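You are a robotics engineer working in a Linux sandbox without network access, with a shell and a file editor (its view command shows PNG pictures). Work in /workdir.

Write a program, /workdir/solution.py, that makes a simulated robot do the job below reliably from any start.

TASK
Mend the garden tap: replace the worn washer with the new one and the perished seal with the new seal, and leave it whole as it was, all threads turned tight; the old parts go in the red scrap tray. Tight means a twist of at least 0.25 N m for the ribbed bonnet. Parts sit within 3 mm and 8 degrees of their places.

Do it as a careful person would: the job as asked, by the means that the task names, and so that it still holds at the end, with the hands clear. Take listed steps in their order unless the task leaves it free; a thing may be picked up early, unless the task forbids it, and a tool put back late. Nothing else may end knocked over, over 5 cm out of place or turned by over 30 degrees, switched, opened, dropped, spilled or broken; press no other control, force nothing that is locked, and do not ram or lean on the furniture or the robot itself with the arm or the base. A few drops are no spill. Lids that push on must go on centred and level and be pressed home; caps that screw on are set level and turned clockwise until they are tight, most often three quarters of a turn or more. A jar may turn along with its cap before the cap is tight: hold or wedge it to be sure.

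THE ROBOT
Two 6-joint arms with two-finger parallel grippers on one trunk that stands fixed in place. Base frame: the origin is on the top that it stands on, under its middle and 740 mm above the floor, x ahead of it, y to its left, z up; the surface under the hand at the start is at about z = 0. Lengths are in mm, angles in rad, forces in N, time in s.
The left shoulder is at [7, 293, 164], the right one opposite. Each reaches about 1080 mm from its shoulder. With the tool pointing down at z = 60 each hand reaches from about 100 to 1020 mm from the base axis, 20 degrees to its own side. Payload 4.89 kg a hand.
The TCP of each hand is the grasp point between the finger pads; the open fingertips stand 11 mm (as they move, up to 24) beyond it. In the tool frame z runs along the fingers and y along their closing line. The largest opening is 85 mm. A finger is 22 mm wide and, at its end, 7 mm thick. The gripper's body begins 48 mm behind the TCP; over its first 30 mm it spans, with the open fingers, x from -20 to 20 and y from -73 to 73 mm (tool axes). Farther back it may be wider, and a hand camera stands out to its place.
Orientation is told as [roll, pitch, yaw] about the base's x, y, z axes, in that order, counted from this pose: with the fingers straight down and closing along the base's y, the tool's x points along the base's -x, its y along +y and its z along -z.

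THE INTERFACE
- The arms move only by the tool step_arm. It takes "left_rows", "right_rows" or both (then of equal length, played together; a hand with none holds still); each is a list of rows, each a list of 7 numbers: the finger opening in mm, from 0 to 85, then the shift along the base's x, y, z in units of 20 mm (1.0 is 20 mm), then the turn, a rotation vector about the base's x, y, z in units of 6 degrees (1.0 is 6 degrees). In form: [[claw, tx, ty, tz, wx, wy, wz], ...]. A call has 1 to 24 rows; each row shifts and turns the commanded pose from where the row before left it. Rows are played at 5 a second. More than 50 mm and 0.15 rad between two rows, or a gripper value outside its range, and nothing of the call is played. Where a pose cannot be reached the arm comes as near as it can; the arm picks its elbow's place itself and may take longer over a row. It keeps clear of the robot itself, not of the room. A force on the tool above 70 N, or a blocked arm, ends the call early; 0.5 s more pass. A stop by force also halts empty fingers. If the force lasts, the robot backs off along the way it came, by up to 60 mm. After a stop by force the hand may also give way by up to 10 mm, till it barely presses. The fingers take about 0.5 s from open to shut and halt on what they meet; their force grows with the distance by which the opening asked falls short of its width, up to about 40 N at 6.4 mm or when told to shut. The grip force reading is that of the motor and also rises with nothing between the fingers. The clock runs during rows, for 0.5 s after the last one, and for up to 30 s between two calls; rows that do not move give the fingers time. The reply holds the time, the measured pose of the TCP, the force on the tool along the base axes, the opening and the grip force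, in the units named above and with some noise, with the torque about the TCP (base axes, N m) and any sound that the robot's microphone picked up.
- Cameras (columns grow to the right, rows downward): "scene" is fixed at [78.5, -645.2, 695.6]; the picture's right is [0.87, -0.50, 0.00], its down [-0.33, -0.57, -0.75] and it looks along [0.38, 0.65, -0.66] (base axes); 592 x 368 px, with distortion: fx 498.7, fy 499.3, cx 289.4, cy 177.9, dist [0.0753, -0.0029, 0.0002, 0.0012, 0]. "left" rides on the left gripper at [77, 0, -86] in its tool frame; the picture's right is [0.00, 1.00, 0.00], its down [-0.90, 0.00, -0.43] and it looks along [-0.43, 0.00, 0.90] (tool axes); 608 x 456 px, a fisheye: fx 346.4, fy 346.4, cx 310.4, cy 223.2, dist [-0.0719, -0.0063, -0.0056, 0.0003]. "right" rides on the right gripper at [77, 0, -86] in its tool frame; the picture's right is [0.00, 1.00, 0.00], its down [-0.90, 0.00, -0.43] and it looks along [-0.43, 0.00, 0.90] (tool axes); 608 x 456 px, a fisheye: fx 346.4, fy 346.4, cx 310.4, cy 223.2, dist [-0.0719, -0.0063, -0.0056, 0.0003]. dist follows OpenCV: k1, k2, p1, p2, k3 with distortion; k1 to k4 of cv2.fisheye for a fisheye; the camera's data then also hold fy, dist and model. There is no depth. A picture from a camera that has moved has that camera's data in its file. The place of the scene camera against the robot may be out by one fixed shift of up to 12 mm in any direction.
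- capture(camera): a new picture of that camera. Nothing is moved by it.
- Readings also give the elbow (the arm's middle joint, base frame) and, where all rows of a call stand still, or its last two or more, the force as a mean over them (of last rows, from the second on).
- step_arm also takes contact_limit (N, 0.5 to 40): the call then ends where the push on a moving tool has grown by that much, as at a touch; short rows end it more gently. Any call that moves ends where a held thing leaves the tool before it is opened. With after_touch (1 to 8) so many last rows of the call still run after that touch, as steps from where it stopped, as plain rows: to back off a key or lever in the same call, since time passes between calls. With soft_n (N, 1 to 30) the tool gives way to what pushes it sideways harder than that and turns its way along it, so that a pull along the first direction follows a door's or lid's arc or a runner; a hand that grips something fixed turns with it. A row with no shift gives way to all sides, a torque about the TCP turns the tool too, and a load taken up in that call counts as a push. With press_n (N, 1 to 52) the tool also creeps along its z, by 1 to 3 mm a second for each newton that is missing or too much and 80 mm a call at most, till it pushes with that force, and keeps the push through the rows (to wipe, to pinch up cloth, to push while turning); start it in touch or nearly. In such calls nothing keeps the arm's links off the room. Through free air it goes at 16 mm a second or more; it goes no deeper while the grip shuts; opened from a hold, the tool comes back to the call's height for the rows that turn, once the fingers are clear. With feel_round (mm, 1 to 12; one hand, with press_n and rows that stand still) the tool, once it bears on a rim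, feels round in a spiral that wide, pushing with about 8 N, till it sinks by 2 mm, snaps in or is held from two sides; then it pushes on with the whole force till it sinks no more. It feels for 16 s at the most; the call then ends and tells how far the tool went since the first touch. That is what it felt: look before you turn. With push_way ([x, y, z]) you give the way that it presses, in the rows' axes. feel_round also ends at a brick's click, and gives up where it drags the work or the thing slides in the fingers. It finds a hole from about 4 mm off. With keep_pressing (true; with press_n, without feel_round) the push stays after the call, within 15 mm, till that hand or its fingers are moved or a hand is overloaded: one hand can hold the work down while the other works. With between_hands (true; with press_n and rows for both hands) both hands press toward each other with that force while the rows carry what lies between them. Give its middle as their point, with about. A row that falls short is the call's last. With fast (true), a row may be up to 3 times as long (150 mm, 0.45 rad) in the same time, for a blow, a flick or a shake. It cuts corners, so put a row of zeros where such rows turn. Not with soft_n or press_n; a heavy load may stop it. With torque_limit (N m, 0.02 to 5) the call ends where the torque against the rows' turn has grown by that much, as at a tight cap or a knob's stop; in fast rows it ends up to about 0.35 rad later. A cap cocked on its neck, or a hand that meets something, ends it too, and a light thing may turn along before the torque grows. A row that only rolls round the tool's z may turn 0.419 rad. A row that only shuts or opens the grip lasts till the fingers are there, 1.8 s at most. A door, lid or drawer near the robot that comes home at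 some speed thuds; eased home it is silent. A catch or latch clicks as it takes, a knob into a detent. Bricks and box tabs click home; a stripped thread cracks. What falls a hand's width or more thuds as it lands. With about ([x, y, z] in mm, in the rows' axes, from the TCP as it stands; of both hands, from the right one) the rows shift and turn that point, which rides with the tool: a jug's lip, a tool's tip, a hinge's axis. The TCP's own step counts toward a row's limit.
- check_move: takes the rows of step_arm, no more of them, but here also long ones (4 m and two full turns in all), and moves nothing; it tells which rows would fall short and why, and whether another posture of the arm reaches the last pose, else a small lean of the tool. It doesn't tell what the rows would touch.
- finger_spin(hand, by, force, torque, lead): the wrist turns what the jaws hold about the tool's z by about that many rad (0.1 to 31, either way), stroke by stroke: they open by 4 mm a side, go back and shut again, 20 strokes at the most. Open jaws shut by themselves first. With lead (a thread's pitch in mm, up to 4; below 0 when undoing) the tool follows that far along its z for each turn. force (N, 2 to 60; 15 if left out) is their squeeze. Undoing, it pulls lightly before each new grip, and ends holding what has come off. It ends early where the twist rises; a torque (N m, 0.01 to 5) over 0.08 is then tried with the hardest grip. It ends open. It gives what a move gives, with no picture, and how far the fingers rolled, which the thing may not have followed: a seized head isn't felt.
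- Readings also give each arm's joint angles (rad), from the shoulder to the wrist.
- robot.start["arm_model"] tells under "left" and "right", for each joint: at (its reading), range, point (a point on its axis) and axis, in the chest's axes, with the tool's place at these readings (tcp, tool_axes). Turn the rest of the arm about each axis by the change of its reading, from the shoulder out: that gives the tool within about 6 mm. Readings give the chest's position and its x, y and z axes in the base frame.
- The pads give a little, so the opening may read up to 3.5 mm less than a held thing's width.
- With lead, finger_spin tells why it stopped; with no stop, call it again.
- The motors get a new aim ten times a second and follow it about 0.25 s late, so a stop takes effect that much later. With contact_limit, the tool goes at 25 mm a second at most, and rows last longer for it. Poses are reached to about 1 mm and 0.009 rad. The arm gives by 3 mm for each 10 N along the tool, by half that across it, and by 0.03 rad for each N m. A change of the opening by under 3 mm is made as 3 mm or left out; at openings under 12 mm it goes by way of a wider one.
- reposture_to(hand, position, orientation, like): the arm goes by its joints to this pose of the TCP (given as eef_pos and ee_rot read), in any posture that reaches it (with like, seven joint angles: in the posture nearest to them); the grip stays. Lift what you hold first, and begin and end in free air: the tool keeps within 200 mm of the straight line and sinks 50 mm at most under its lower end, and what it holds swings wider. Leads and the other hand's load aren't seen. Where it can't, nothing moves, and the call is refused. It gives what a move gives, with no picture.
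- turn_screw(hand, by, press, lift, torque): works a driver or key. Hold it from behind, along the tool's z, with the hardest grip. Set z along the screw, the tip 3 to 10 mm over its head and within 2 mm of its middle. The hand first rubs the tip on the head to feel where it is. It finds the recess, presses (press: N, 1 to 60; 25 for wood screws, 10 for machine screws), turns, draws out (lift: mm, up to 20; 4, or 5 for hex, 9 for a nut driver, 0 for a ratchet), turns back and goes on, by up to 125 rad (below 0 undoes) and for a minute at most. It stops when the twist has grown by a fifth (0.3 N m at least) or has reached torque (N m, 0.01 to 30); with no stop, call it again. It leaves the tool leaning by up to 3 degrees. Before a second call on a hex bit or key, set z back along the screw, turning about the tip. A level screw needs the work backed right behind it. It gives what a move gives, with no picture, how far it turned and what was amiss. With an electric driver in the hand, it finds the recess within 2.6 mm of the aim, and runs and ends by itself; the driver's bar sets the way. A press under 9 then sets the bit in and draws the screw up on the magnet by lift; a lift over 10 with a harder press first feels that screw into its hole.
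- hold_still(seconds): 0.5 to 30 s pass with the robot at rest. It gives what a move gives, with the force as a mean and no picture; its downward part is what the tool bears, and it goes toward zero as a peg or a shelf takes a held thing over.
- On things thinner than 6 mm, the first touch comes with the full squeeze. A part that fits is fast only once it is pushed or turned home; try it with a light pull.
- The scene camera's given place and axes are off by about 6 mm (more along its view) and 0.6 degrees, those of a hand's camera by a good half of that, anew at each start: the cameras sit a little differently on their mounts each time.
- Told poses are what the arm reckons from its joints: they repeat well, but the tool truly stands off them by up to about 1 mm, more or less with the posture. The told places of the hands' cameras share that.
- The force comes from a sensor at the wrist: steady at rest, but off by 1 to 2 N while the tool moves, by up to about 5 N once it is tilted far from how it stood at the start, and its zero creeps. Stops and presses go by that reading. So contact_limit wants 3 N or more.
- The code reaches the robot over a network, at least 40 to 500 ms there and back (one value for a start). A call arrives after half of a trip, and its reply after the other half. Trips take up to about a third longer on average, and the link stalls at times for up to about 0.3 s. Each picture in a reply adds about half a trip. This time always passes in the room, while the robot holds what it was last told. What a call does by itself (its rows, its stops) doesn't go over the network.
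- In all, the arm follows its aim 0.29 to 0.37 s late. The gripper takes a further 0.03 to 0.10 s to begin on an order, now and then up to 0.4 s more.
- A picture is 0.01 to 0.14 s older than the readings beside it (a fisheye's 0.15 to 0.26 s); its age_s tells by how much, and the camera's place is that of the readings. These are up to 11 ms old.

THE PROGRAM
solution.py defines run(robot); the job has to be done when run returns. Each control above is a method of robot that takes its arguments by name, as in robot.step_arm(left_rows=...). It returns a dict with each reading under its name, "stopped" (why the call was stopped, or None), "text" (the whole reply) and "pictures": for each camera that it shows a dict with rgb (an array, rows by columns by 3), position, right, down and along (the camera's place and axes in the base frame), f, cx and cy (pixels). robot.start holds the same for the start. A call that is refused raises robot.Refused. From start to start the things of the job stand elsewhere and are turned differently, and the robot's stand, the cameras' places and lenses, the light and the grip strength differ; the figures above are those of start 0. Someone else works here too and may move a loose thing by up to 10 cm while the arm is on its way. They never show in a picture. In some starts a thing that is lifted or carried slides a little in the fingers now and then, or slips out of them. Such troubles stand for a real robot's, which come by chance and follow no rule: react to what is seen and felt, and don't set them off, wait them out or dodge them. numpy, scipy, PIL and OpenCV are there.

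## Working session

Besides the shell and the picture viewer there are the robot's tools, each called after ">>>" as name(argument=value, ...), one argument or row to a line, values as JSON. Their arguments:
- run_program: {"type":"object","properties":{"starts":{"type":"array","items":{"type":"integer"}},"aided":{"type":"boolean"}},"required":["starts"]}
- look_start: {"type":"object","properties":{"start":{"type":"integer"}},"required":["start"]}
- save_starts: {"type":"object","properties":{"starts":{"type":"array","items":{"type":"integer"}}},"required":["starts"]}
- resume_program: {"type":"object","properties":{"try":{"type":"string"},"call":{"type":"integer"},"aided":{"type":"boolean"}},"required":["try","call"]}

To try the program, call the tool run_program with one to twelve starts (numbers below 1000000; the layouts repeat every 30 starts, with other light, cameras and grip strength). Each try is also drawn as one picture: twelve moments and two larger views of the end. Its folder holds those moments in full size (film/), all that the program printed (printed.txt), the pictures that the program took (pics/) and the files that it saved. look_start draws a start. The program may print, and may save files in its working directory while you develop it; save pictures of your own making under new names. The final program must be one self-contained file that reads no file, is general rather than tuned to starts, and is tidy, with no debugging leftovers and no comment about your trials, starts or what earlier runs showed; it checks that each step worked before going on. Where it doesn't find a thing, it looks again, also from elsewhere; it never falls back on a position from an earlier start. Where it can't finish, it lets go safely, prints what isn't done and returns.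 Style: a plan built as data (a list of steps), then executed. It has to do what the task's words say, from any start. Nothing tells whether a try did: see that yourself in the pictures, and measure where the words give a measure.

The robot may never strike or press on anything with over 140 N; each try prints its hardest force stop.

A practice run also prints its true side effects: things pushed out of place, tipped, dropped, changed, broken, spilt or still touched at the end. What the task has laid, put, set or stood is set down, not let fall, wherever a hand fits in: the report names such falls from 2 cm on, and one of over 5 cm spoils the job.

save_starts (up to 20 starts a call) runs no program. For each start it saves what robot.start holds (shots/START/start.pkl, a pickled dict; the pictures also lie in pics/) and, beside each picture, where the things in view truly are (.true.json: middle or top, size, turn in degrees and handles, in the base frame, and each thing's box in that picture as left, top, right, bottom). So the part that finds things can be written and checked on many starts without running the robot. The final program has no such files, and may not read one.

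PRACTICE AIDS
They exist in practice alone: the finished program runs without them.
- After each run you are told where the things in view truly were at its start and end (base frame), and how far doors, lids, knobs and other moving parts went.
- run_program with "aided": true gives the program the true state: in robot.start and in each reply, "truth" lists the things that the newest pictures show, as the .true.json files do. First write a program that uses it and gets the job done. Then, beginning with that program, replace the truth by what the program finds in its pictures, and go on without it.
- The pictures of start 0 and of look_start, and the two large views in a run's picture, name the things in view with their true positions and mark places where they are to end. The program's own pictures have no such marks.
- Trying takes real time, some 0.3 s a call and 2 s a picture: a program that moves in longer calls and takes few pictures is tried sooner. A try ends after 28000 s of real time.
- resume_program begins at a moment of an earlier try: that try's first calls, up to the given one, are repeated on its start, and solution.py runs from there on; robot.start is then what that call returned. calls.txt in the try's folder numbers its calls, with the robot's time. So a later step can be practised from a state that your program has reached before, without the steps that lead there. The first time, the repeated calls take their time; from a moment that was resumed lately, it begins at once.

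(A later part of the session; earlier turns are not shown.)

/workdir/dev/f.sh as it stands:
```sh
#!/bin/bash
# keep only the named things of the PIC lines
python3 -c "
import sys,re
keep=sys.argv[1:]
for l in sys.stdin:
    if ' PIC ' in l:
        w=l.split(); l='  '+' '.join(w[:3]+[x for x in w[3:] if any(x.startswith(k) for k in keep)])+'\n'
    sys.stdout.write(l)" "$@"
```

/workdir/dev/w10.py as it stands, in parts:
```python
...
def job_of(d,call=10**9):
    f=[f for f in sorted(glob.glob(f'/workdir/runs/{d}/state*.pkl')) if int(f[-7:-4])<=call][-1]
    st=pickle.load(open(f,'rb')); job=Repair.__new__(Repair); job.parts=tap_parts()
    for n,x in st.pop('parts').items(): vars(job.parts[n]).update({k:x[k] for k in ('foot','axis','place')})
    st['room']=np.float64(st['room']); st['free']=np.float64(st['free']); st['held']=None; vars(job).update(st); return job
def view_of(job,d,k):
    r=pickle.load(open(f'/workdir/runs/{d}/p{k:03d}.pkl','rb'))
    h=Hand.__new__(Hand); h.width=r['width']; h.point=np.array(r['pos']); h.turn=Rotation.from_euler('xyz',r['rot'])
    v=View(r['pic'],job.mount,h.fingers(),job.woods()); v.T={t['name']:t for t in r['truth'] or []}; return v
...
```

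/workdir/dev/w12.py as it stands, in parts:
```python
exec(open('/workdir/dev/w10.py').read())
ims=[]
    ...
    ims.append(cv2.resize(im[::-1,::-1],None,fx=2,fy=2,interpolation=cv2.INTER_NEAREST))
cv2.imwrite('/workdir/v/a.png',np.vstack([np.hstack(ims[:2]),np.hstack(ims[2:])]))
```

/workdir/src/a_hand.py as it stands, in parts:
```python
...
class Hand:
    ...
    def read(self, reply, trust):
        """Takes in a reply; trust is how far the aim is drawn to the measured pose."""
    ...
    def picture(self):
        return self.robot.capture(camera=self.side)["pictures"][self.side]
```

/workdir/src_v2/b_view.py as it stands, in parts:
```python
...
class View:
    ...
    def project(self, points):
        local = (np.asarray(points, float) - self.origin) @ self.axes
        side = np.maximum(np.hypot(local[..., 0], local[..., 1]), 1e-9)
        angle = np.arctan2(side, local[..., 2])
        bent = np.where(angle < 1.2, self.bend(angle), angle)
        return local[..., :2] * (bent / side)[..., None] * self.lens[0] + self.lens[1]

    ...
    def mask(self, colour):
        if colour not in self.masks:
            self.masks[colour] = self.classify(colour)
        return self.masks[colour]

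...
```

>>> run_program(
  starts=[210,213,215,216,218,219,221,224,227,230,234,239],
  aided=true,
)

```text
start 210: the program ran to its end; ended at 676 s after 463 calls; force stops 0; side effects: none; picture: runs/060_start210/film.png
truly, at the start (base frame, mm): new washer middle [427.0, -39.0, 16.0], turned 81.0 degrees; new seal middle [307.0, -209.0, 21.0], turned -127.0 degrees; brass spindle middle [268.0, -50.0, 125.0], turned -90.0 degrees; ribbed bonnet middle [268.0, -50.0, 110.0], turned -90.0 degrees; blue handwheel middle [268.0, -50.0, 152.0], turned -90.0 degrees; perished seal middle [268.0, -50.0, 90.0], turned -90.0 degrees; tap scrap top [288.0, 200.0, 4.0], turned -90.0 degrees; garden tap leaflet middle [560.0, -97.0, 133.0], turned -92.0 degrees; red scrap tray middle [288.0, 200.0, 11.0], turned -90.0 degrees; lid middle [678.0, 430.0, 153.0], turned -90.0 degrees; steel parts dish middle [648.0, -570.0, 21.0], turned -90.0 degrees
truly, at the end (base frame, mm): new washer middle [427.0, -39.0, 16.0], turned 81.0 degrees; new seal middle [302.0, -209.0, 22.0], turned -125.0 degrees; brass spindle middle [360.0, 12.0, 30.0], turned -2.0 degrees; ribbed bonnet middle [364.0, -95.0, 19.0], turned 161.0 degrees; blue handwheel middle [164.0, -36.0, 11.0], turned 0.0 degrees; worn washer middle [287.0, 233.0, 20.0], turned -1.0 degrees; perished seal middle [285.0, 177.0, 6.0], turned 62.0 degrees; tap scrap top [288.0, 200.0, 4.0], turned -90.0 degrees; garden tap leaflet middle [560.0, -97.0, 133.0], turned -92.0 degrees; single bobbin block middle [307.0, -209.0, 11.0], turned -127.0 degrees; red scrap tray middle [288.0, 200.0, 11.0], turned -90.0 degrees
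lift out the spindle: the spindle slipped out of the fingers
put the perished seal in the scrap tray: the old seal slipped out of the fingers
put the perished seal in the scrap tray: the old seal is not to be seen
put the perished seal in the scrap tray: the old seal is not to be seen
put the perished seal in the scrap tray: the old seal is not to be seen
Not done: put the perished seal in the scrap tray; hang the new seal on the neck; put in the new washer; lay the new seal on its seat; put the spindle back; screw the bonnet on tight; press the handwheel on; take the hand clear

start 213: the program ran to its end; ended at 852 s after 524 calls; force stops 0; side effects: none; picture: runs/060_start213/film.png
truly, at the start (base frame, mm): new washer middle [141.0, -212.0, 16.0], turned 103.0 degrees; new seal middle [321.0, -153.0, 21.0], turned -57.0 degrees; brass spindle middle [218.0, -100.0, 125.0], turned -90.0 degrees; ribbed bonnet middle [218.0, -100.0, 110.0], turned -90.0 degrees; blue handwheel middle [218.0, -100.0, 152.0], turned -90.0 degrees; perished seal middle [218.0, -100.0, 90.0], turned -90.0 degrees; tap scrap top [238.0, 150.0, 4.0], turned -90.0 degrees; garden tap leaflet middle [513.0, -86.0, 133.0], turned -94.0 degrees; steel parts dish middle [598.0, -620.0, 21.0], turned -90.0 degrees
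truly, at the end (base frame, mm): new washer middle [182.0, -168.0, 16.0], turned -22.0 degrees; new seal middle [218.0, -102.0, 98.0], turned 22.0 degrees; brass spindle middle [331.0, -96.0, 8.0], turned -109.0 degrees; ribbed bonnet middle [119.0, -128.0, 19.0], turned 130.0 degrees; blue handwheel middle [393.0, -35.0, 11.0], turned -115.0 degrees; worn washer middle [238.0, 181.0, 20.0], turned 0.0 degrees; perished seal middle [250.0, 120.0, 6.0], turned -137.0 degrees; tap scrap top [238.0, 150.0, 4.0], turned -90.0 degrees; garden tap leaflet middle [513.0, -86.0, 133.0], turned -94.0 degrees; single bobbin block middle [321.0, -154.0, 11.0], turned -57.0 degrees; red scrap tray middle [238.0, 150.0, 11.0], turned -90.0 degrees
pull off the handwheel: the handwheel slipped out of the fingers
lift out the spindle: the spindle slipped out of the fingers
put the perished seal in the scrap tray: the old seal slipped out of the fingers
put in the new washer: the new washer slipped out of the fingers
put in the new washer: the new washer is not to be seen
put in the new washer: the new washer is not to be seen
put in the new washer: the new washer is not to be seen
Not done: put in the new washer; lay the new seal on its seat; put the spindle back; screw the bonnet on tight; press the handwheel on; take the hand clear

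start 215: the program ran to its end; ended at 707 s after 374 calls; force stops 0; side effects: tap seal is still touched; tap washer worn was dropped, not set down; picture: runs/060_start215/film.png
truly, at the start (base frame, mm): new washer middle [347.0, -120.0, 16.0], turned 162.0 degrees; new seal middle [209.0, -248.0, 21.0], turned -114.0 degrees; brass spindle middle [268.0, -100.0, 125.0], turned -90.0 degrees; ribbed bonnet middle [268.0, -100.0, 110.0], turned -90.0 degrees; blue handwheel middle [268.0, -100.0, 152.0], turned -90.0 degrees; perished seal middle [268.0, -100.0, 90.0], turned -90.0 degrees; tap scrap top [288.0, 150.0, 4.0], turned -90.0 degrees; garden tap leaflet middle [566.0, -129.0, 133.0], turned -107.0 degrees; lid middle [678.0, 380.0, 153.0], turned -90.0 degrees; penetrating oil can middle [678.0, 380.0, 81.0], turned -90.0 degrees; red scrap tray middle [288.0, 150.0, 11.0], turned -90.0 degrees
truly, at the end (base frame, mm): new washer middle [347.0, -120.0, 16.0], turned 162.0 degrees; new seal middle [289.0, 166.0, 138.0], turned 150.0 degrees; brass spindle middle [348.0, -209.0, 30.0], turned 0.0 degrees; ribbed bonnet middle [360.0, -36.0, 19.0], turned 21.0 degrees; blue handwheel middle [167.0, -68.0, 11.0], turned 0.0 degrees; worn washer middle [275.0, 105.0, 20.0], turned -18.0 degrees; perished seal middle [288.0, 123.0, 9.0], turned 47.0 degrees; tap scrap top [288.0, 150.0, 4.0], turned -90.0 degrees; red scrap tray middle [288.0, 150.0, 11.0], turned -90.0 degrees; garden tap leaflet middle [566.0, -129.0, 133.0], turned -107.0 degrees; single bobbin block middle [208.0, -247.0, 11.0], turned -114.0 degrees
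unscrew the bonnet: the bonnet slipped out of the fingers
put the worn washer in the scrap tray: the worn washer slipped out of the fingers
put the perished seal in the scrap tray: the old seal slipped out of the fingers
hang the new seal on the neck: the new seal slipped out of the fingers
hang the new seal on the neck: the new seal is not on the neck
hang the new seal on the neck: the new seal is not to be seen
hang the new seal on the neck: the new seal is not to be seen
Not done: hang the new seal on the neck; put in the new washer; lay the new seal on its seat; put the spindle back; screw the bonnet on tight; press the handwheel on; take the hand clear

start 216: the program ran to its end; ended at 262 s after 171 calls; force stops 0; side effects: tap knob on the floor; picture: runs/060_start216/film.png
truly, at the start (base frame, mm): new washer middle [254.0, -135.0, 16.0], turned -52.0 degrees; new seal middle [240.0, -202.0, 21.0], turned -71.0 degrees; brass spindle middle [218.0, 0.0, 125.0], turned -90.0 degrees; ribbed bonnet middle [218.0, 0.0, 110.0], turned -90.0 degrees; blue handwheel middle [218.0, 0.0, 152.0], turned -90.0 degrees; perished seal middle [218.0, 0.0, 90.0], turned -90.0 degrees; tap scrap top [238.0, 250.0, 4.0], turned -90.0 degrees; garden tap leaflet middle [427.0, 108.0, 133.0], turned -93.0 degrees; lid middle [628.0, 480.0, 153.0], turned -90.0 degrees; penetrating oil can middle [628.0, 480.0, 81.0], turned -90.0 degrees
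truly, at the end (base frame, mm): 
pull off the handwheel: the handwheel slipped out of the fingers
pull off the handwheel: the handwheel is not to be seen
pull off the handwheel: the handwheel is not to be seen
pull off the handwheel: the handwheel is not to be seen
Not done: pull off the handwheel; unscrew the bonnet; lift out the spindle; take out the worn washer and ease the new seal up on its bobbin; put the worn washer in the scrap tray; put the perished seal in the scrap tray; hang the new seal on the neck; put in the new washer; lay the new seal on its seat; put the spindle back; screw the bonnet on tight; press the handwheel on; take the hand clear

start 218: the program ran to its end; ended at 343 s after 291 calls; force stops 0; side effects: tap seal worn was dropped, not set down; picture: runs/060_start218/film.png
truly, at the start (base frame, mm): new washer middle [48.0, -92.0, 16.0], turned -116.0 degrees; new seal middle [286.0, -181.0, 21.0], turned -78.0 degrees; ribbed bonnet middle [268.0, 0.0, 110.0], turned -90.0 degrees; blue handwheel middle [268.0, 0.0, 152.0], turned -90.0 degrees; perished seal middle [268.0, 0.0, 90.0], turned -90.0 degrees; tap scrap top [288.0, 250.0, 4.0], turned -90.0 degrees; garden tap leaflet middle [534.0, -80.0, 133.0], turned -103.0 degrees; lid middle [678.0, 480.0, 153.0], turned -90.0 degrees
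truly, at the end (base frame, mm): new washer middle [48.0, -92.0, 16.0], turned -116.0 degrees; new seal middle [286.0, -181.0, 21.0], turned -75.0 degrees; brass spindle middle [174.0, 72.0, 30.0], turned 0.0 degrees; ribbed bonnet middle [366.0, 34.0, 19.0], turned 92.0 degrees; blue handwheel middle [163.0, -15.0, 11.0], turned 0.0 degrees; worn washer middle [289.0, 277.0, 20.0], turned 79.0 degrees; perished seal middle [92.0, -327.0, 2.0], turned 117.0 degrees; tap scrap top [288.0, 250.0, 4.0], turned -90.0 degrees; single bobbin block middle [281.0, -185.0, 11.0], turned -78.0 degrees; garden tap leaflet middle [534.0, -80.0, 133.0], turned -103.0 degrees
take out the worn washer and ease the new seal up on its bobbin: the worn washer slipped out of the fingers
put the perished seal in the scrap tray: the old seal slipped out of the fingers
put the perished seal in the scrap tray: no pose for the old seal is in reach
put the perished seal in the scrap tray: no pose for the old seal is in reach
put the perished seal in the scrap tray: no pose for the old seal is in reach
Not done: put the perished seal in the scrap tray; hang the new seal on the neck; put in the new washer; lay the new seal on its seat; put the spindle back; screw the bonnet on tight; press the handwheel on; take the hand clear

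start 219: the program ran to its end; ended at 246 s after 169 calls; force stops 0; side effects: none; picture: runs/060_start219/film.png
truly, at the start (base frame, mm): new washer middle [235.0, -278.0, 16.0], turned -43.0 degrees; new seal middle [168.0, -187.0, 21.0], turned -60.0 degrees; brass spindle middle [168.0, -50.0, 125.0], turned -90.0 degrees; ribbed bonnet middle [168.0, -50.0, 110.0], turned -90.0 degrees; blue handwheel middle [168.0, -50.0, 152.0], turned -90.0 degrees; perished seal middle [168.0, -50.0, 90.0], turned -90.0 degrees; tap scrap top [188.0, 200.0, 4.0], turned -90.0 degrees; garden tap leaflet middle [386.0, -188.0, 133.0], turned -93.0 degrees; steel parts dish middle [548.0, -570.0, 21.0], turned -90.0 degrees
truly, at the end (base frame, mm): new washer middle [235.0, -278.0, 16.0], turned -43.0 degrees; new seal middle [168.0, -187.0, 21.0], turned -60.0 degrees; brass spindle middle [168.0, -50.0, 125.0], turned -90.0 degrees; ribbed bonnet middle [168.0, -50.0, 110.0], turned -90.0 degrees; blue handwheel middle [583.0, -36.0, 11.0], turned 156.0 degrees; perished seal middle [168.0, -50.0, 90.0], turned -90.0 degrees; tap scrap top [188.0, 200.0, 4.0], turned -90.0 degrees; garden tap leaflet middle [386.0, -188.0, 133.0], turned -93.0 degrees
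pull off the handwheel: the handwheel slipped out of the fingers
pull off the handwheel: the handwheel is not to be seen
pull off the handwheel: the handwheel is not to be seen
pull off the handwheel: the handwheel is not to be seen
Not done: pull off the handwheel; unscrew the bonnet; lift out the spindle; take out the worn washer and ease the new seal up on its bobbin; put the worn washer in the scrap tray; put the perished seal in the scrap tray; hang the new seal on the neck; put in the new washer; lay the new seal on its seat; put the spindle back; screw the bonnet on tight; press the handwheel on; take the hand clear

start 221: the program ran to its end; ended at 1708 s after 1161 calls; force stops 0; side effects: none; picture: runs/060_start221/film.png
truly, at the start (base frame, mm): new washer middle [53.0, -80.0, 16.0], turned -63.0 degrees; new seal middle [381.0, -150.0, 21.0], turned -93.0 degrees; ribbed bonnet middle [218.0, -50.0, 110.0], turned -90.0 degrees; blue handwheel middle [218.0, -50.0, 152.0], turned -90.0 degrees; perished seal middle [218.0, -50.0, 90.0], turned -90.0 degrees; tap scrap top [238.0, 200.0, 4.0], turned -90.0 degrees; garden tap leaflet middle [579.0, -71.0, 133.0], turned -96.0 degrees; steel parts dish middle [598.0, -570.0, 21.0], turned -90.0 degrees; single bobbin block middle [381.0, -150.0, 11.0], turned -93.0 degrees; lid middle [628.0, 430.0, 153.0], turned -90.0 degrees; red scrap tray middle [238.0, 200.0, 11.0], turned -90.0 degrees
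truly, at the end (base frame, mm): new washer middle [218.0, -50.0, 104.0], turned -61.0 degrees; new seal middle [217.0, -50.0, 90.0], turned -151.0 degrees; ribbed bonnet middle [218.0, -50.0, 110.0], turned -63.0 degrees; blue handwheel middle [218.0, -50.0, 152.0], turned -89.0 degrees; worn washer middle [239.0, 228.0, 20.0], turned 0.0 degrees; perished seal middle [237.0, 172.0, 6.0], turned 59.0 degrees; tap scrap top [239.0, 200.0, 4.0], turned -90.0 degrees; single bobbin block middle [376.0, -148.0, 11.0], turned -93.0 degrees; red scrap tray middle [239.0, 200.0, 11.0], turned -90.0 degrees; garden tap leaflet middle [579.0, -71.0, 133.0], turned -96.0 degrees
lift out the spindle: the spindle slipped out of the fingers
put the perished seal in the scrap tray: the old seal slipped out of the fingers
put the perished seal in the scrap tray: the old seal is not to be seen
put the perished seal in the scrap tray: the old seal is not to be seen
hang the new seal on the neck: the new seal slipped out of the fingers
put in the new washer: the new washer slipped out of the fingers
put the spindle back: the spindle slipped out of the fingers
put the spindle back: the spindle slipped out of the fingers
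put the spindle back: the spindle slipped out of the fingers
The tap is mended.

start 224: the program ran to its end; ended at 1946 s after 1303 calls; force stops 0; side effects: none; picture: runs/060_start224/film.png
truly, at the start (base frame, mm): new washer middle [472.0, -76.0, 16.0], turned 128.0 degrees; new seal middle [305.0, -138.0, 21.0], turned -90.0 degrees; brass spindle middle [268.0, 0.0, 125.0], turned -90.0 degrees; ribbed bonnet middle [268.0, 0.0, 110.0], turned -90.0 degrees; blue handwheel middle [268.0, 0.0, 152.0], turned -90.0 degrees; perished seal middle [268.0, 0.0, 90.0], turned -90.0 degrees; tap scrap top [288.0, 250.0, 4.0], turned -90.0 degrees; garden tap leaflet middle [611.0, -72.0, 133.0], turned -87.0 degrees; lid middle [678.0, 480.0, 153.0], turned -90.0 degrees; penetrating oil can middle [678.0, 480.0, 81.0], turned -90.0 degrees; red scrap tray middle [288.0, 250.0, 11.0], turned -90.0 degrees
truly, at the end (base frame, mm): new washer middle [269.0, 1.0, 104.0], turned -120.0 degrees; new seal middle [268.0, 0.0, 90.0], turned -19.0 degrees; brass spindle middle [268.0, 0.0, 125.0], turned 117.0 degrees; ribbed bonnet middle [268.0, 0.0, 110.0], turned -142.0 degrees; blue handwheel middle [268.0, 0.0, 152.0], turned -89.0 degrees; worn washer middle [287.0, 277.0, 20.0], turned -1.0 degrees; perished seal middle [287.0, 224.0, 6.0], turned 125.0 degrees; tap scrap top [287.0, 248.0, 4.0], turned -90.0 degrees; single bobbin block middle [305.0, -138.0, 11.0], turned -90.0 degrees; red scrap tray middle [287.0, 248.0, 11.0], turned -90.0 degrees; garden tap leaflet middle [612.0, -72.0, 133.0], turned -87.0 degrees
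put the perished seal in the scrap tray: the old seal slipped out of the fingers
hang the new seal on the neck: the new seal slipped out of the fingers
hang the new seal on the neck: the new seal could not be picked up
hang the new seal on the neck: the new seal is not on the neck
put in the new washer: the new washer slipped out of the fingers
put the spindle back: the spindle slipped out of the fingers
put the spindle back: no bare spot was found
screw the bonnet on tight: the bonnet slipped out of the fingers
The tap is mended.

start 227: the program ran to its end; ended at 581 s after 399 calls; force stops 0; side effects: none; picture: runs/060_start227/film.png
truly, at the start (base frame, mm): new washer middle [94.0, -210.0, 16.0], turned -29.0 degrees; new seal middle [220.0, -211.0, 21.0], turned -91.0 degrees; ribbed bonnet middle [218.0, -50.0, 110.0], turned -90.0 degrees; blue handwheel middle [218.0, -50.0, 152.0], turned -90.0 degrees; perished seal middle [218.0, -50.0, 90.0], turned -90.0 degrees; tap scrap top [238.0, 200.0, 4.0], turned -90.0 degrees; garden tap leaflet middle [502.0, -177.0, 133.0], turned -96.0 degrees; steel parts dish middle [598.0, -570.0, 21.0], turned -90.0 degrees
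truly, at the end (base frame, mm): new washer middle [113.0, -324.0, 16.0], turned -31.0 degrees; new seal middle [217.0, -48.0, 99.0], turned 83.0 degrees; brass spindle middle [312.0, 19.0, 30.0], turned 0.0 degrees; ribbed bonnet middle [156.0, -87.0, 19.0], turned -16.0 degrees; blue handwheel middle [330.0, -64.0, 11.0], turned 152.0 degrees; worn washer middle [239.0, 229.0, 20.0], turned 0.0 degrees; perished seal middle [239.0, 175.0, 6.0], turned 120.0 degrees; tap scrap top [238.0, 200.0, 4.0], turned -90.0 degrees; single bobbin block middle [224.0, -212.0, 11.0], turned -91.0 degrees; garden tap leaflet middle [502.0, -177.0, 133.0], turned -96.0 degrees
pull off the handwheel: the handwheel slipped out of the fingers
unscrew the bonnet: the bonnet slipped out of the fingers
unscrew the bonnet: the bonnet slipped out of the fingers
hang the new seal on the neck: the new seal slipped out of the fingers
hang the new seal on the neck: the new seal slipped out of the fingers
put in the new washer: the new washer slipped out of the fingers
put in the new washer: no pose for the new washer is in reach
put in the new washer: no pose for the new washer is in reach
put in the new washer: no pose for the new washer is in reach
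Not done: put in the new washer; lay the new seal on its seat; put the spindle back; screw the bonnet on tight; press the handwheel on; take the hand clear

start 230: the program ran to its end; ended at 449 s after 299 calls; force stops 0; side effects: tap washer worn was dropped, not set down; picture: runs/060_start230/film.png
truly, at the start (base frame, mm): new washer middle [369.0, -137.0, 16.0], turned 108.0 degrees; new seal middle [223.0, -263.0, 21.0], turned -81.0 degrees; ribbed bonnet middle [268.0, -50.0, 110.0], turned -90.0 degrees; blue handwheel middle [268.0, -50.0, 152.0], turned -90.0 degrees; perished seal middle [268.0, -50.0, 90.0], turned -90.0 degrees; tap scrap top [288.0, 200.0, 4.0], turned -90.0 degrees; garden tap leaflet middle [615.0, -90.0, 133.0], turned -84.0 degrees; lid middle [678.0, 430.0, 153.0], turned -90.0 degrees; red scrap tray middle [288.0, 200.0, 11.0], turned -90.0 degrees
truly, at the end (base frame, mm): new washer middle [369.0, -137.0, 16.0], turned 108.0 degrees; new seal middle [223.0, -263.0, 21.0], turned -81.0 degrees; brass spindle middle [369.0, -16.0, 30.0], turned -30.0 degrees; ribbed bonnet middle [176.0, -100.0, 19.0], turned 124.0 degrees; blue handwheel middle [42.0, 73.0, 21.0], turned 114.0 degrees; worn washer middle [205.0, -282.0, 22.0], turned 19.0 degrees; perished seal middle [268.0, -50.0, 90.0], turned -90.0 degrees; tap scrap top [288.0, 200.0, 4.0], turned -90.0 degrees; garden tap leaflet middle [615.0, -90.0, 133.0], turned -84.0 degrees; red scrap tray middle [288.0, 200.0, 11.0], turned -90.0 degrees
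pull off the handwheel: the handwheel slipped out of the fingers
take out the worn washer and ease the new seal up on its bobbin: the worn washer slipped out of the fingers
take out the worn washer and ease the new seal up on its bobbin: the worn washer is not to be seen
take out the worn washer and ease the new seal up on its bobbin: the worn washer is not to be seen
take out the worn washer and ease the new seal up on its bobbin: the worn washer is not to be seen
Not done: take out the worn washer and ease the new seal up on its bobbin; put the worn washer in the scrap tray; put the perished seal in the scrap tray; hang the new seal on the neck; put in the new washer; lay the new seal on its seat; put the spindle back; screw the bonnet on tight; press the handwheel on; take the hand clear

start 234: the program ran to its end; ended at 603 s after 393 calls; force stops 0; side effects: none; picture: runs/060_start234/film.png
truly, at the start (base frame, mm): new washer middle [216.0, -247.0, 16.0], turned -41.0 degrees; new seal middle [285.0, -242.0, 21.0], turned -94.0 degrees; ribbed bonnet middle [218.0, -100.0, 110.0], turned -90.0 degrees; blue handwheel middle [218.0, -100.0, 152.0], turned -90.0 degrees; perished seal middle [218.0, -100.0, 90.0], turned -90.0 degrees; tap scrap top [238.0, 150.0, 4.0], turned -90.0 degrees; garden tap leaflet middle [493.0, 18.0, 133.0], turned -98.0 degrees
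truly, at the end (base frame, mm): new washer middle [216.0, -247.0, 16.0], turned -41.0 degrees; new seal middle [288.0, -243.0, 22.0], turned -94.0 degrees; brass spindle middle [317.0, -69.0, 30.0], turned -33.0 degrees; ribbed bonnet middle [313.0, 15.0, 19.0], turned 30.0 degrees; blue handwheel middle [121.0, -136.0, 11.0], turned 0.0 degrees; worn washer middle [239.0, 179.0, 20.0], turned -68.0 degrees; perished seal middle [204.0, -92.0, 88.0], turned -116.0 degrees; tap scrap top [238.0, 150.0, 4.0], turned -90.0 degrees; garden tap leaflet middle [493.0, 18.0, 133.0], turned -98.0 degrees; single bobbin block middle [285.0, -242.0, 11.0], turned -94.0 degrees; red scrap tray middle [238.0, 150.0, 11.0], turned -90.0 degrees
unscrew the bonnet: the bonnet slipped out of the fingers
take out the worn washer and ease the new seal up on its bobbin: the worn washer slipped out of the fingers
put the perished seal in the scrap tray: the old seal slipped out of the fingers
put the perished seal in the scrap tray: the old seal is not to be seen
put the perished seal in the scrap tray: the old seal is not to be seen
put the perished seal in the scrap tray: the old seal is not to be seen
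Not done: put the perished seal in the scrap tray; hang the new seal on the neck; put in the new washer; lay the new seal on its seat; put the spindle back; screw the bonnet on tight; press the handwheel on; take the hand clear

start 239: the program ran to its end; ended at 532 s after 383 calls; force stops 0; side effects: none; picture: runs/060_start239/film.png
truly, at the start (base frame, mm): new washer middle [397.0, -203.0, 16.0], turned 33.0 degrees; new seal middle [237.0, -329.0, 21.0], turned -128.0 degrees; brass spindle middle [218.0, -150.0, 125.0], turned -90.0 degrees; ribbed bonnet middle [218.0, -150.0, 110.0], turned -90.0 degrees; blue handwheel middle [218.0, -150.0, 152.0], turned -90.0 degrees; perished seal middle [218.0, -150.0, 90.0], turned -90.0 degrees; tap scrap top [311.0, -141.0, 4.0], turned 85.0 degrees; garden tap leaflet middle [578.0, -84.0, 133.0], turned -82.0 degrees; red scrap tray middle [311.0, -141.0, 11.0], turned 85.0 degrees; steel parts dish middle [598.0, -670.0, 21.0], turned -90.0 degrees
truly, at the end (base frame, mm): new washer middle [397.0, -203.0, 16.0], turned 33.0 degrees; new seal middle [237.0, -329.0, 21.0], turned -128.0 degrees; brass spindle middle [346.0, -121.0, 12.0], turned -155.0 degrees; ribbed bonnet middle [328.0, -268.0, 19.0], turned 150.0 degrees; blue handwheel middle [124.0, -100.0, 11.0], turned 0.0 degrees; worn washer middle [218.0, -150.0, 104.0], turned -90.0 degrees; perished seal middle [218.0, -150.0, 90.0], turned -90.0 degrees; tap scrap top [316.0, -141.0, 4.0], turned 83.0 degrees; garden tap leaflet middle [578.0, -84.0, 133.0], turned -82.0 degrees; red scrap tray middle [316.0, -141.0, 11.0], turned 83.0 degrees; lid middle [628.0, 330.0, 153.0], turned -90.0 degrees
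lift out the spindle: the spindle slipped out of the fingers
lift out the spindle: the spindle is not to be seen
lift out the spindle: the spindle is not to be seen
lift out the spindle: the spindle is not to be seen
Not done: lift out the spindle; take out the worn washer and ease the new seal up on its bobbin; put the worn washer in the scrap tray; put the perished seal in the scrap tray; hang the new seal on the neck; put in the new washer; lay the new seal on its seat; put the spindle back; screw the bonnet on tight; press the handwheel on; take the hand clear
```

```bash
cd /workdir && for c in "210 old perseal" "221 old perseal" "213 new.washer newwash" "230 worn worwash" "239 spindle spindle" "234 old perseal"; do set -- $c; echo "== $c"; awk '/DROP/{d=$0} /DROP '$2'/{f=1} f' runs/060_start$1/log.txt | grep "DROP\|^> study\| PIC \|   AT\|^<! search" | dev/f.sh $3 | cut -c1-130 | head -14; done
```

```text
== 210 old perseal
DROP old seal [273.2, -35.0, 160.3]
  #177 PIC 20 perseal[269,-48,99]/27
  #179 PIC 21 perseal[269,-48,99]/27
   AT old seal tap [269.22 -48.62 100.19] tilt 30 way 71 [sc 0.97 al 0.99 seen 0.75 ov 0.83]
  #209 PIC 22 perseal[284,175,133]/9
  #213 PIC 23 perseal[299,217,307]/30
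  #220 PIC 24 perseal[285,177,6]
   AT old seal lost [289.75 176.84   6.2 ] tilt 0 way 0 [sc 0.77 al 1.00 seen 1.00 ov 0.53]
> study ['old seal', [289.75, 176.84, 6.2]] 
  #224 PIC 25 perseal[285,177,6]
  #227 PIC 26 perseal[285,177,6]
  #230 PIC 27 perseal[285,177,6]
   AT old seal lost [289.75 176.84   6.2 ] tilt 0 way 0 [sc 0.72 al 1.00 seen 1.00 ov 0.45]
  #234 PIC 28 perseal[285,177,6]
== 221 old perseal
DROP old seal [223.2, 40.5, 160.0]
> study ['old seal', [205.27, 52.83, 0.0]] 
  #302 PIC 46 perseal[105,-124,19]/106
  #305 PIC 47 perseal[105,-124,19]/106
  #308 PIC 48 perseal[105,-124,19]/106
   AT old seal lost [205.27  52.83   0.  ] tilt 0 way 0 [sc 1.00 al 0.62 seen 0.23 ov 0.42]
  #311 PIC 49 perseal[105,-124,19]/106
> study ['old seal', [103.82, -129.19, 0.0]] 
  #314 PIC 50 perseal[105,-124,19]/106
  #317 PIC 51 perseal[105,-124,19]/106
  #320 PIC 52 perseal[105,-124,19]/106
   AT old seal bench [ 104.57 -124.61   20.79] tilt 74 way 178 [sc 1.00 al 1.00 seen 0.90 ov 0.90]
> study ['old seal', [104.57, -124.61, 20.79]] 
  #331 PIC 53 perseal[105,-127,18]/106
== 213 new.washer newwash
DROP new washer [220.3, -101.3, 178.7]
> study ['new washer', [218.35, -100.8, 88.0]] 
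  #305 PIC 49 newwash[182,-168,16]/108
  #308 PIC 50 newwash[182,-168,16]/108
  #311 PIC 51 newwash[182,-168,16]/108
   AT new washer lost [ 218.35 -100.8   104.5 ] tilt 0 way 0 [sc 1.00 al 1.00 seen 1.00 ov 0.92]
  #314 PIC 52 newwash[182,-168,16]/108
> study ['new washer', [321.81, -88.64, 0.0]] 
  #317 PIC 53 newwash[182,-168,16]/108
  #320 PIC 54 newwash[182,-168,16]/108
  #323 PIC 55 newwash[182,-168,16]/108
   AT new washer lost [ 218.35 -100.8   104.5 ] tilt 0 way 0 [sc 1.00 al 1.00 seen 1.00 ov 0.92]
  #327 PIC 56 newwash[182,-168,16]/108
  #330 PIC 57 newwash[182,-168,16]/108
== 230 worn worwash
DROP worn washer [235.3, -252.9, 178.7]
<! search Trouble('the worn washer slipped out of the fingers') 
> study ['worn washer', [232.3, -255.62, 0.0]] 
  #138 PIC 22 worwash[205,-282,22]/135
  #141 PIC 23 worwash[205,-282,22]/135
  #144 PIC 24 worwash[205,-282,22]/135
   AT worn washer lost [ 232.3  -255.62   16.5 ] tilt 0 way 0 [sc 0.32 al 0.99 seen 0.81 ov 0.29]
  #148 PIC 25 worwash[205,-282,22]/135
  #151 PIC 26 worwash[205,-282,22]/135
  #154 PIC 27 worwash[205,-282,22]/135
> study ['worn washer', [200.8, -286.11, 0.0]] 
  #157 PIC 28 worwash[205,-282,22]/135
  #160 PIC 29 worwash[205,-282,22]/135
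  #163 PIC 30 worwash[205,-282,22]/135
== 239 spindle spindle
DROP spindle [285.3, -49.7, 202.1]
> study ['spindle', [285.63, -49.96, 0.0]] 
  #94 PIC 13 spindle[346,-121,12]/97
  #97 PIC 14 spindle[346,-121,12]/97
  #100 PIC 15 spindle[346,-121,12]/97
   AT spindle lost [285.63 -49.96  30.25] tilt 0 way 0 [sc 1.00 al 1.00 seen 1.00 ov 0.75]
  #104 PIC 16 spindle[346,-121,12]/97
> study ['spindle', [245.01, -127.57, 0.0]] 
  #107 PIC 17 spindle[346,-121,12]/97
  #110 PIC 18 spindle[346,-121,12]/97
  #113 PIC 19 spindle[346,-121,12]/97
   AT spindle lost [285.63 -49.96  30.25] tilt 0 way 0 [sc 1.00 al 1.00 seen 1.00 ov 0.75]
> study ['spindle', [344.76, -124.33, 0.0]] 
  #116 PIC 20 spindle[346,-121,12]/97
== 234 old perseal
DROP old seal [220.9, -92.0, 160.1]
  #203 PIC 25 perseal[204,-92,88]/79
  #205 PIC 26 perseal[204,-92,88]/79
   AT old seal lost [218.1  -99.85  98.  ] tilt 0 way 0 [sc 0.83 al 0.83 seen 0.43 ov 0.56]
> study ['old seal', [218.1, -99.85, 98.0]] 
  #208 PIC 27 perseal[204,-92,88]/79
  #211 PIC 28 perseal[204,-92,88]/79
  #214 PIC 29 perseal[204,-92,88]/79
   AT old seal lost [218.1  -99.85  98.  ] tilt 0 way 0 [sc 1.00 al 0.75 seen 0.34 ov 0.69]
  #218 PIC 30 perseal[204,-92,88]/79
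  #221 PIC 31 perseal[204,-92,88]/79
  #224 PIC 32 perseal[204,-92,88]/79
  #227 PIC 33 perseal[204,-92,88]/79
> study ['old seal', [258.24, -70.24, 0.0]] 
```

```bash
cd /workdir && cat > dev/w13.py <<'E'
exec(open('/workdir/dev/w10.py').read())
# usage: name out run:pics ...   crops round the true place, with the mask
KEY = {'old seal': 'perished seal', 'handwheel': 'blue handwheel', 'bonnet': 'ribbed bonnet', 'spindle': 'brass spindle'}
tiles=[]
for a in sys.argv[1:]:
    name,d,ks=a.split(':'); name=name.replace('.',' ')
    for k in map(int,ks.split(',')):
        job=job_of(d); v=view_of(job,d,k); part=job.parts[name]
        c=np.array(v.T[KEY.get(name,name)]['centre']) if KEY.get(name,name) in v.T else last
        last=c
        u=v.project(c).astype(int); R=60
        im=cv2.copyMakeBorder(v.picture['rgb'],R*3,R*3,R*3,R*3,0); m=cv2.copyMakeBorder(np.uint8(v.mask(part.shape.colour))*255,R*3,R*3,R*3,R*3,0)
        sl=np.s_[u[1]+2*R:u[1]+4*R,u[0]+2*R:u[0]+4*R]
        t=np.vstack([im[sl],np.dstack([m[sl]]*3)]); t=cv2.resize(t,None,fx=1.7,fy=1.7); cv2.putText(t,f'{d[-3:]}:{k}',(2,12),0,0.45,(255,255,0)); tiles.append(t)
n=6
while len(tiles)%n: tiles.append(tiles[0]*0)
cv2.imwrite('/workdir/v/a.png',np.vstack([np.hstack(tiles[i:i+n]) for i in range(0,len(tiles),n)])[...,::-1])
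E
python dev/w13.py old.seal:060_start210:24,25,26 new.washer:060_start213:49,50,52 worn.washer:060_start230:28,29 spindle:060_start239:20,21 old.seal:060_start234:25,26
```

```text
(no output)
```

View /workdir/v/a.png

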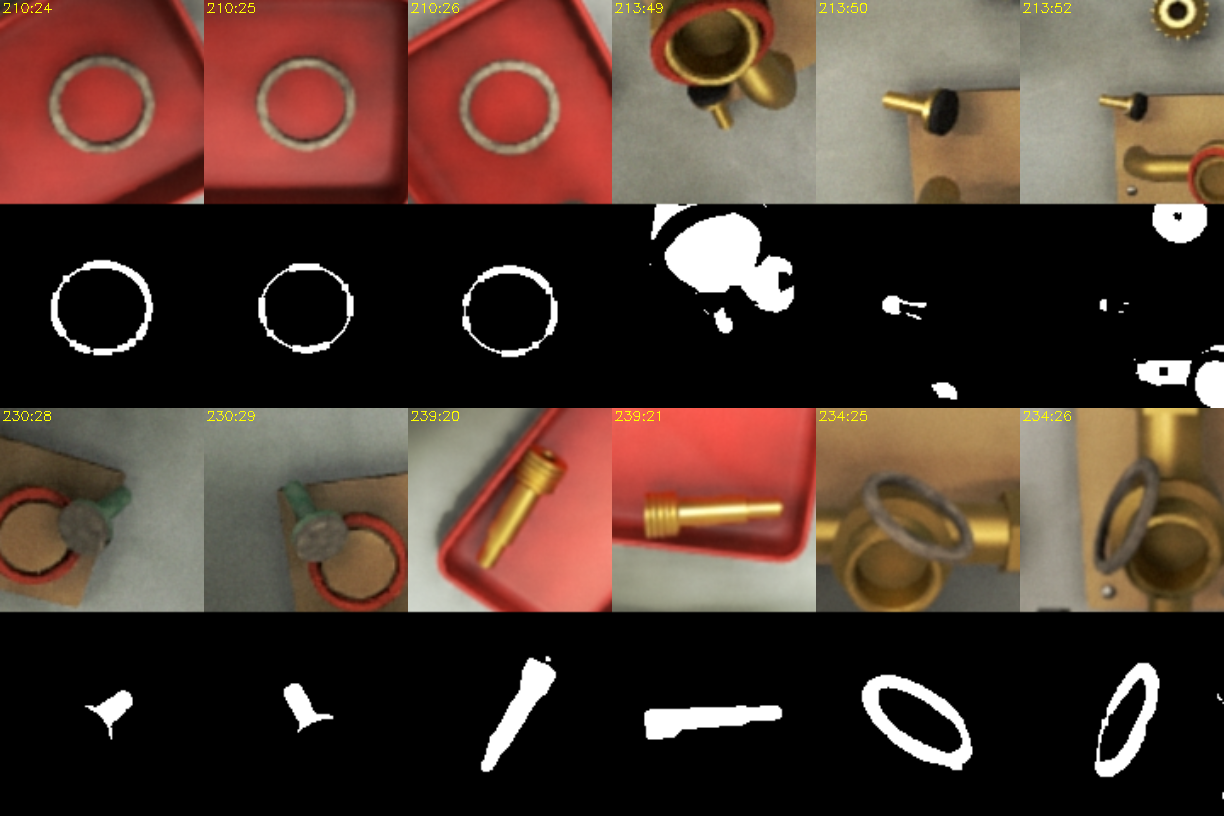

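```bash
cd /workdir && for d in runs/04* runs/056*; do [ -f $d/log.txt ] && grep -n "left the tool\|slipped out" $d/log.txt | head -3 | cut -c1-190 | sed "s|^|$d |"; done | head -40; cat dev/w11.py
```

```text
runs/045_start34 259:  #150 step6 t292 [271.4, -59.5, 138.2] [-0.002, -0.002, 0.258] F [-0.2, 0.7, -0.4] Tz 0.01 w 0.0  ['stopped in row 3 (right hand): the held thing left the tool; the commanded pose is no
runs/045_start34 261:<! draw_out Trouble('the old seal slipped out of the fingers')
runs/045_start34 262:<! grasp_wall Trouble('the old seal slipped out of the fingers')
runs/046_start103 266:  #151 step5 t256 [270.1, -61.0, 140.7] [0.002, -0.002, 0.278] F [0.5, -0.1, -0.1] Tz 0.01 w 0.0  ['stopped in row 4 (right hand): the held thing left the tool; the commanded pose is now
runs/046_start103 268:<! draw_out Trouble('the old seal slipped out of the fingers')
runs/046_start103 269:<! grasp_wall Trouble('the old seal slipped out of the fingers')
runs/046_start109 267:  #152 step5 t254 [269.7, -159.8, 146.5] [0.0, -0.005, 0.262] F [-0.2, 0.2, -0.5] Tz 0.0 w 0.0  ['stopped in row 5 (right hand): the held thing left the tool; the commanded pose is now t
runs/046_start109 269:<! draw_out Trouble('the old seal slipped out of the fingers')
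runs/046_start109 270:<! grasp_wall Trouble('the old seal slipped out of the fingers')
runs/046_start111 272:  #157 step5 t263 [222.2, 40.6, 151.7] [-0.002, 0.0, 0.26] F [0.5, -0.5, -0.8] Tz 0.0 w 0.0  ['stopped in row 5 (right hand): the held thing left the tool; the commanded pose is now the 
runs/046_start111 274:<! draw_out Trouble('the old seal slipped out of the fingers')
runs/046_start111 275:<! grasp_wall Trouble('the old seal slipped out of the fingers')
runs/046_start113 140:  #86 step14 t177 [203.3, 0.6, 202.7] [0.003, 0.002, -0.466] F [0.2, 0.0, 0.3] Tz 0.02 w 0.0  ['heard: thud', 'stopped in row 10 (right hand): the held thing left the tool; the commanded
runs/046_start113 142:<! over Trouble('the spindle slipped out of the fingers')
runs/046_start113 143:<! put_aside Trouble('the spindle slipped out of the fingers')
runs/046_start119 101:  #71 step6 t152 [219.5, -150.0, 184.7] [-0.003, 0.0, -3.11] F [0.0, -0.5, -0.1] Tz -0.02 w 0.0  ['stopped in row 6 (right hand): the held thing left the tool; the commanded pose is now 
runs/046_start119 103:<! draw_out Trouble('the bonnet slipped out of the fingers')
runs/046_start119 104:<! unscrew_bonnet Trouble('the bonnet slipped out of the fingers')
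runs/046_start126 269:  #154 step5 t308 [220.1, -11.8, 128.4] [0.002, -0.002, 0.251] F [-0.1, 0.5, 0.3] Tz 0.0 w 0.0  ['heard: thud', 'stopped in row 1 (right hand): the held thing left the tool; the commande
runs/046_start126 271:<! draw_out Trouble('the old seal slipped out of the fingers')
runs/046_start126 272:<! grasp_wall Trouble('the old seal slipped out of the fingers')
runs/046_start128 273:  #158 step5 t275 [270.5, -9.6, 148.9] [0.0, 0.0, 0.262] F [0.8, 0.1, -0.1] Tz -0.03 w 0.0  ['stopped in row 5 (right hand): the held thing left the tool; the commanded pose is now the m
runs/046_start128 275:<! draw_out Trouble('the old seal slipped out of the fingers')
runs/046_start128 276:<! grasp_wall Trouble('the old seal slipped out of the fingers')
runs/047_start103 13:  #13 step1 t231 [267.7, -50.5, 125.4] [0.004, 0.004, -1.552] F [2.5, 0.3, 0.8] Tz -0.01 w 32.8  ['stopped in row 1 (right hand): the held thing left the tool; the commanded pose is now t
runs/049_start103 13:  #13 step1 t229 [267.6, -50.2, 135.0] [0.007, 0.004, -1.557] F [0.6, 0.1, -0.3] Tz -0.01 w 0.0  ['stopped in row 1 (right hand): the held thing left the tool; the commanded pose is now t
runs/056_start153 448:  #264 step24 t436 [165.7, -82.6, 206.0] [0.003, 0.003, 1.705] F [-0.9, 0.8, -0.4] Tz 0.0 w 0.0  ['heard: thud', 'stopped in row 16 (right hand): the held thing left the tool; the comman
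runs/056_start153 450:<! offer Trouble('the bonnet slipped out of the fingers')
runs/056_start153 451:<! screw_on_bonnet Trouble('the bonnet slipped out of the fingers')
runs/056_start170 320:  #194 step13 t309 [268.3, -55.2, 154.9] [-0.273, -0.033, 0.021] F [-1.0, -1.3, 1.7] Tz 0.06 w 0.0  ['heard: thud', 'stopped in row 13 (right hand): the held thing left the tool; the com
runs/056_start170 322:<! hang_new_seal Trouble('the new seal slipped out of the fingers')
runs/056_start171 102:  #76 step15 t160 [218.4, 50.3, 147.4] [0.002, 0.0, -2.744] F [0.9, 1.5, -2.9] Tz -0.02 w 25.5  ['stopped in row 6 (right hand): the held thing left the tool; the commanded pose is now t
runs/056_start171 104:<! draw_out Trouble('the bonnet slipped out of the fingers')
runs/056_start171 105:<! unscrew_bonnet Trouble('the bonnet slipped out of the fingers')
runs/056_start178 432:  #252 step24 t467 [335.5, -26.3, 205.5] [0.0, -0.005, 0.731] F [1.2, 0.3, -0.6] Tz 0.01 w 0.0  ['heard: thud', 'stopped in row 15 (right hand): the held thing left the tool; the command
runs/056_start178 434:<! offer Trouble('the bonnet slipped out of the fingers')
runs/056_start178 435:<! screw_on_bonnet Trouble('the bonnet slipped out of the fingers')
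exec(open('/workdir/dev/w10.py').read())
_fi=Fit.__init__
def _f2(s,*a,**k): _fi(s,*a,**k); Fit.last=s
Fit.__init__=_f2
def one(a):
    d,name,key,(spot,ks,call,line)=a
    job=job_of(d,call); vs=[view_of(job,d,k) for k in ks]; t=next((v.T[key] for v in vs if key in v.T),None); t0=time.time()
    part=job.parts[name]; Fit.last=None
    ok=job.recognise(vs,part,spot); f=Fit.last
    c=np.array(t['centre']) if t else np.zeros(3)
    if not ok and apart(spot,c)>50 and (not f or f.overlap<0.4): return None
    if not f: return f'{d[-3:]} {name} {ks} off {apart(spot,c):.0f} nothing'
    return f"{d[-3:]} {name[:3]} {ks[0]} off {apart(spot,c):3.0f} {'OK' if ok else '--'} sc {f.score:.2f} al {f.alone:.2f} seen {f.seen:.2f} ov {f.overlap:.2f} err {f.middle-c} z {c[2]:.0f} tilt {np.degrees(f.tilt):.0f}/{t and t['tilt']} {time.time()-t0:.0f}s"
from multiprocessing import Pool
J=[(d,'old seal','perished seal',s) for d in ['057_start184','057_start190','057_start192','057_start193'] for s in studies(d,'old seal')[:14]]
J+=[(d,'new seal','new seal',s) for d in ['056_start170','056_start179','057_start180','057_start181','057_start186','057_start195'] for s in studies(d,'new seal')[:4]]
cv2.setNumThreads(1)
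with Pool(2) as p: print('\n'.join(filter(None,p.map(one,J))))
```

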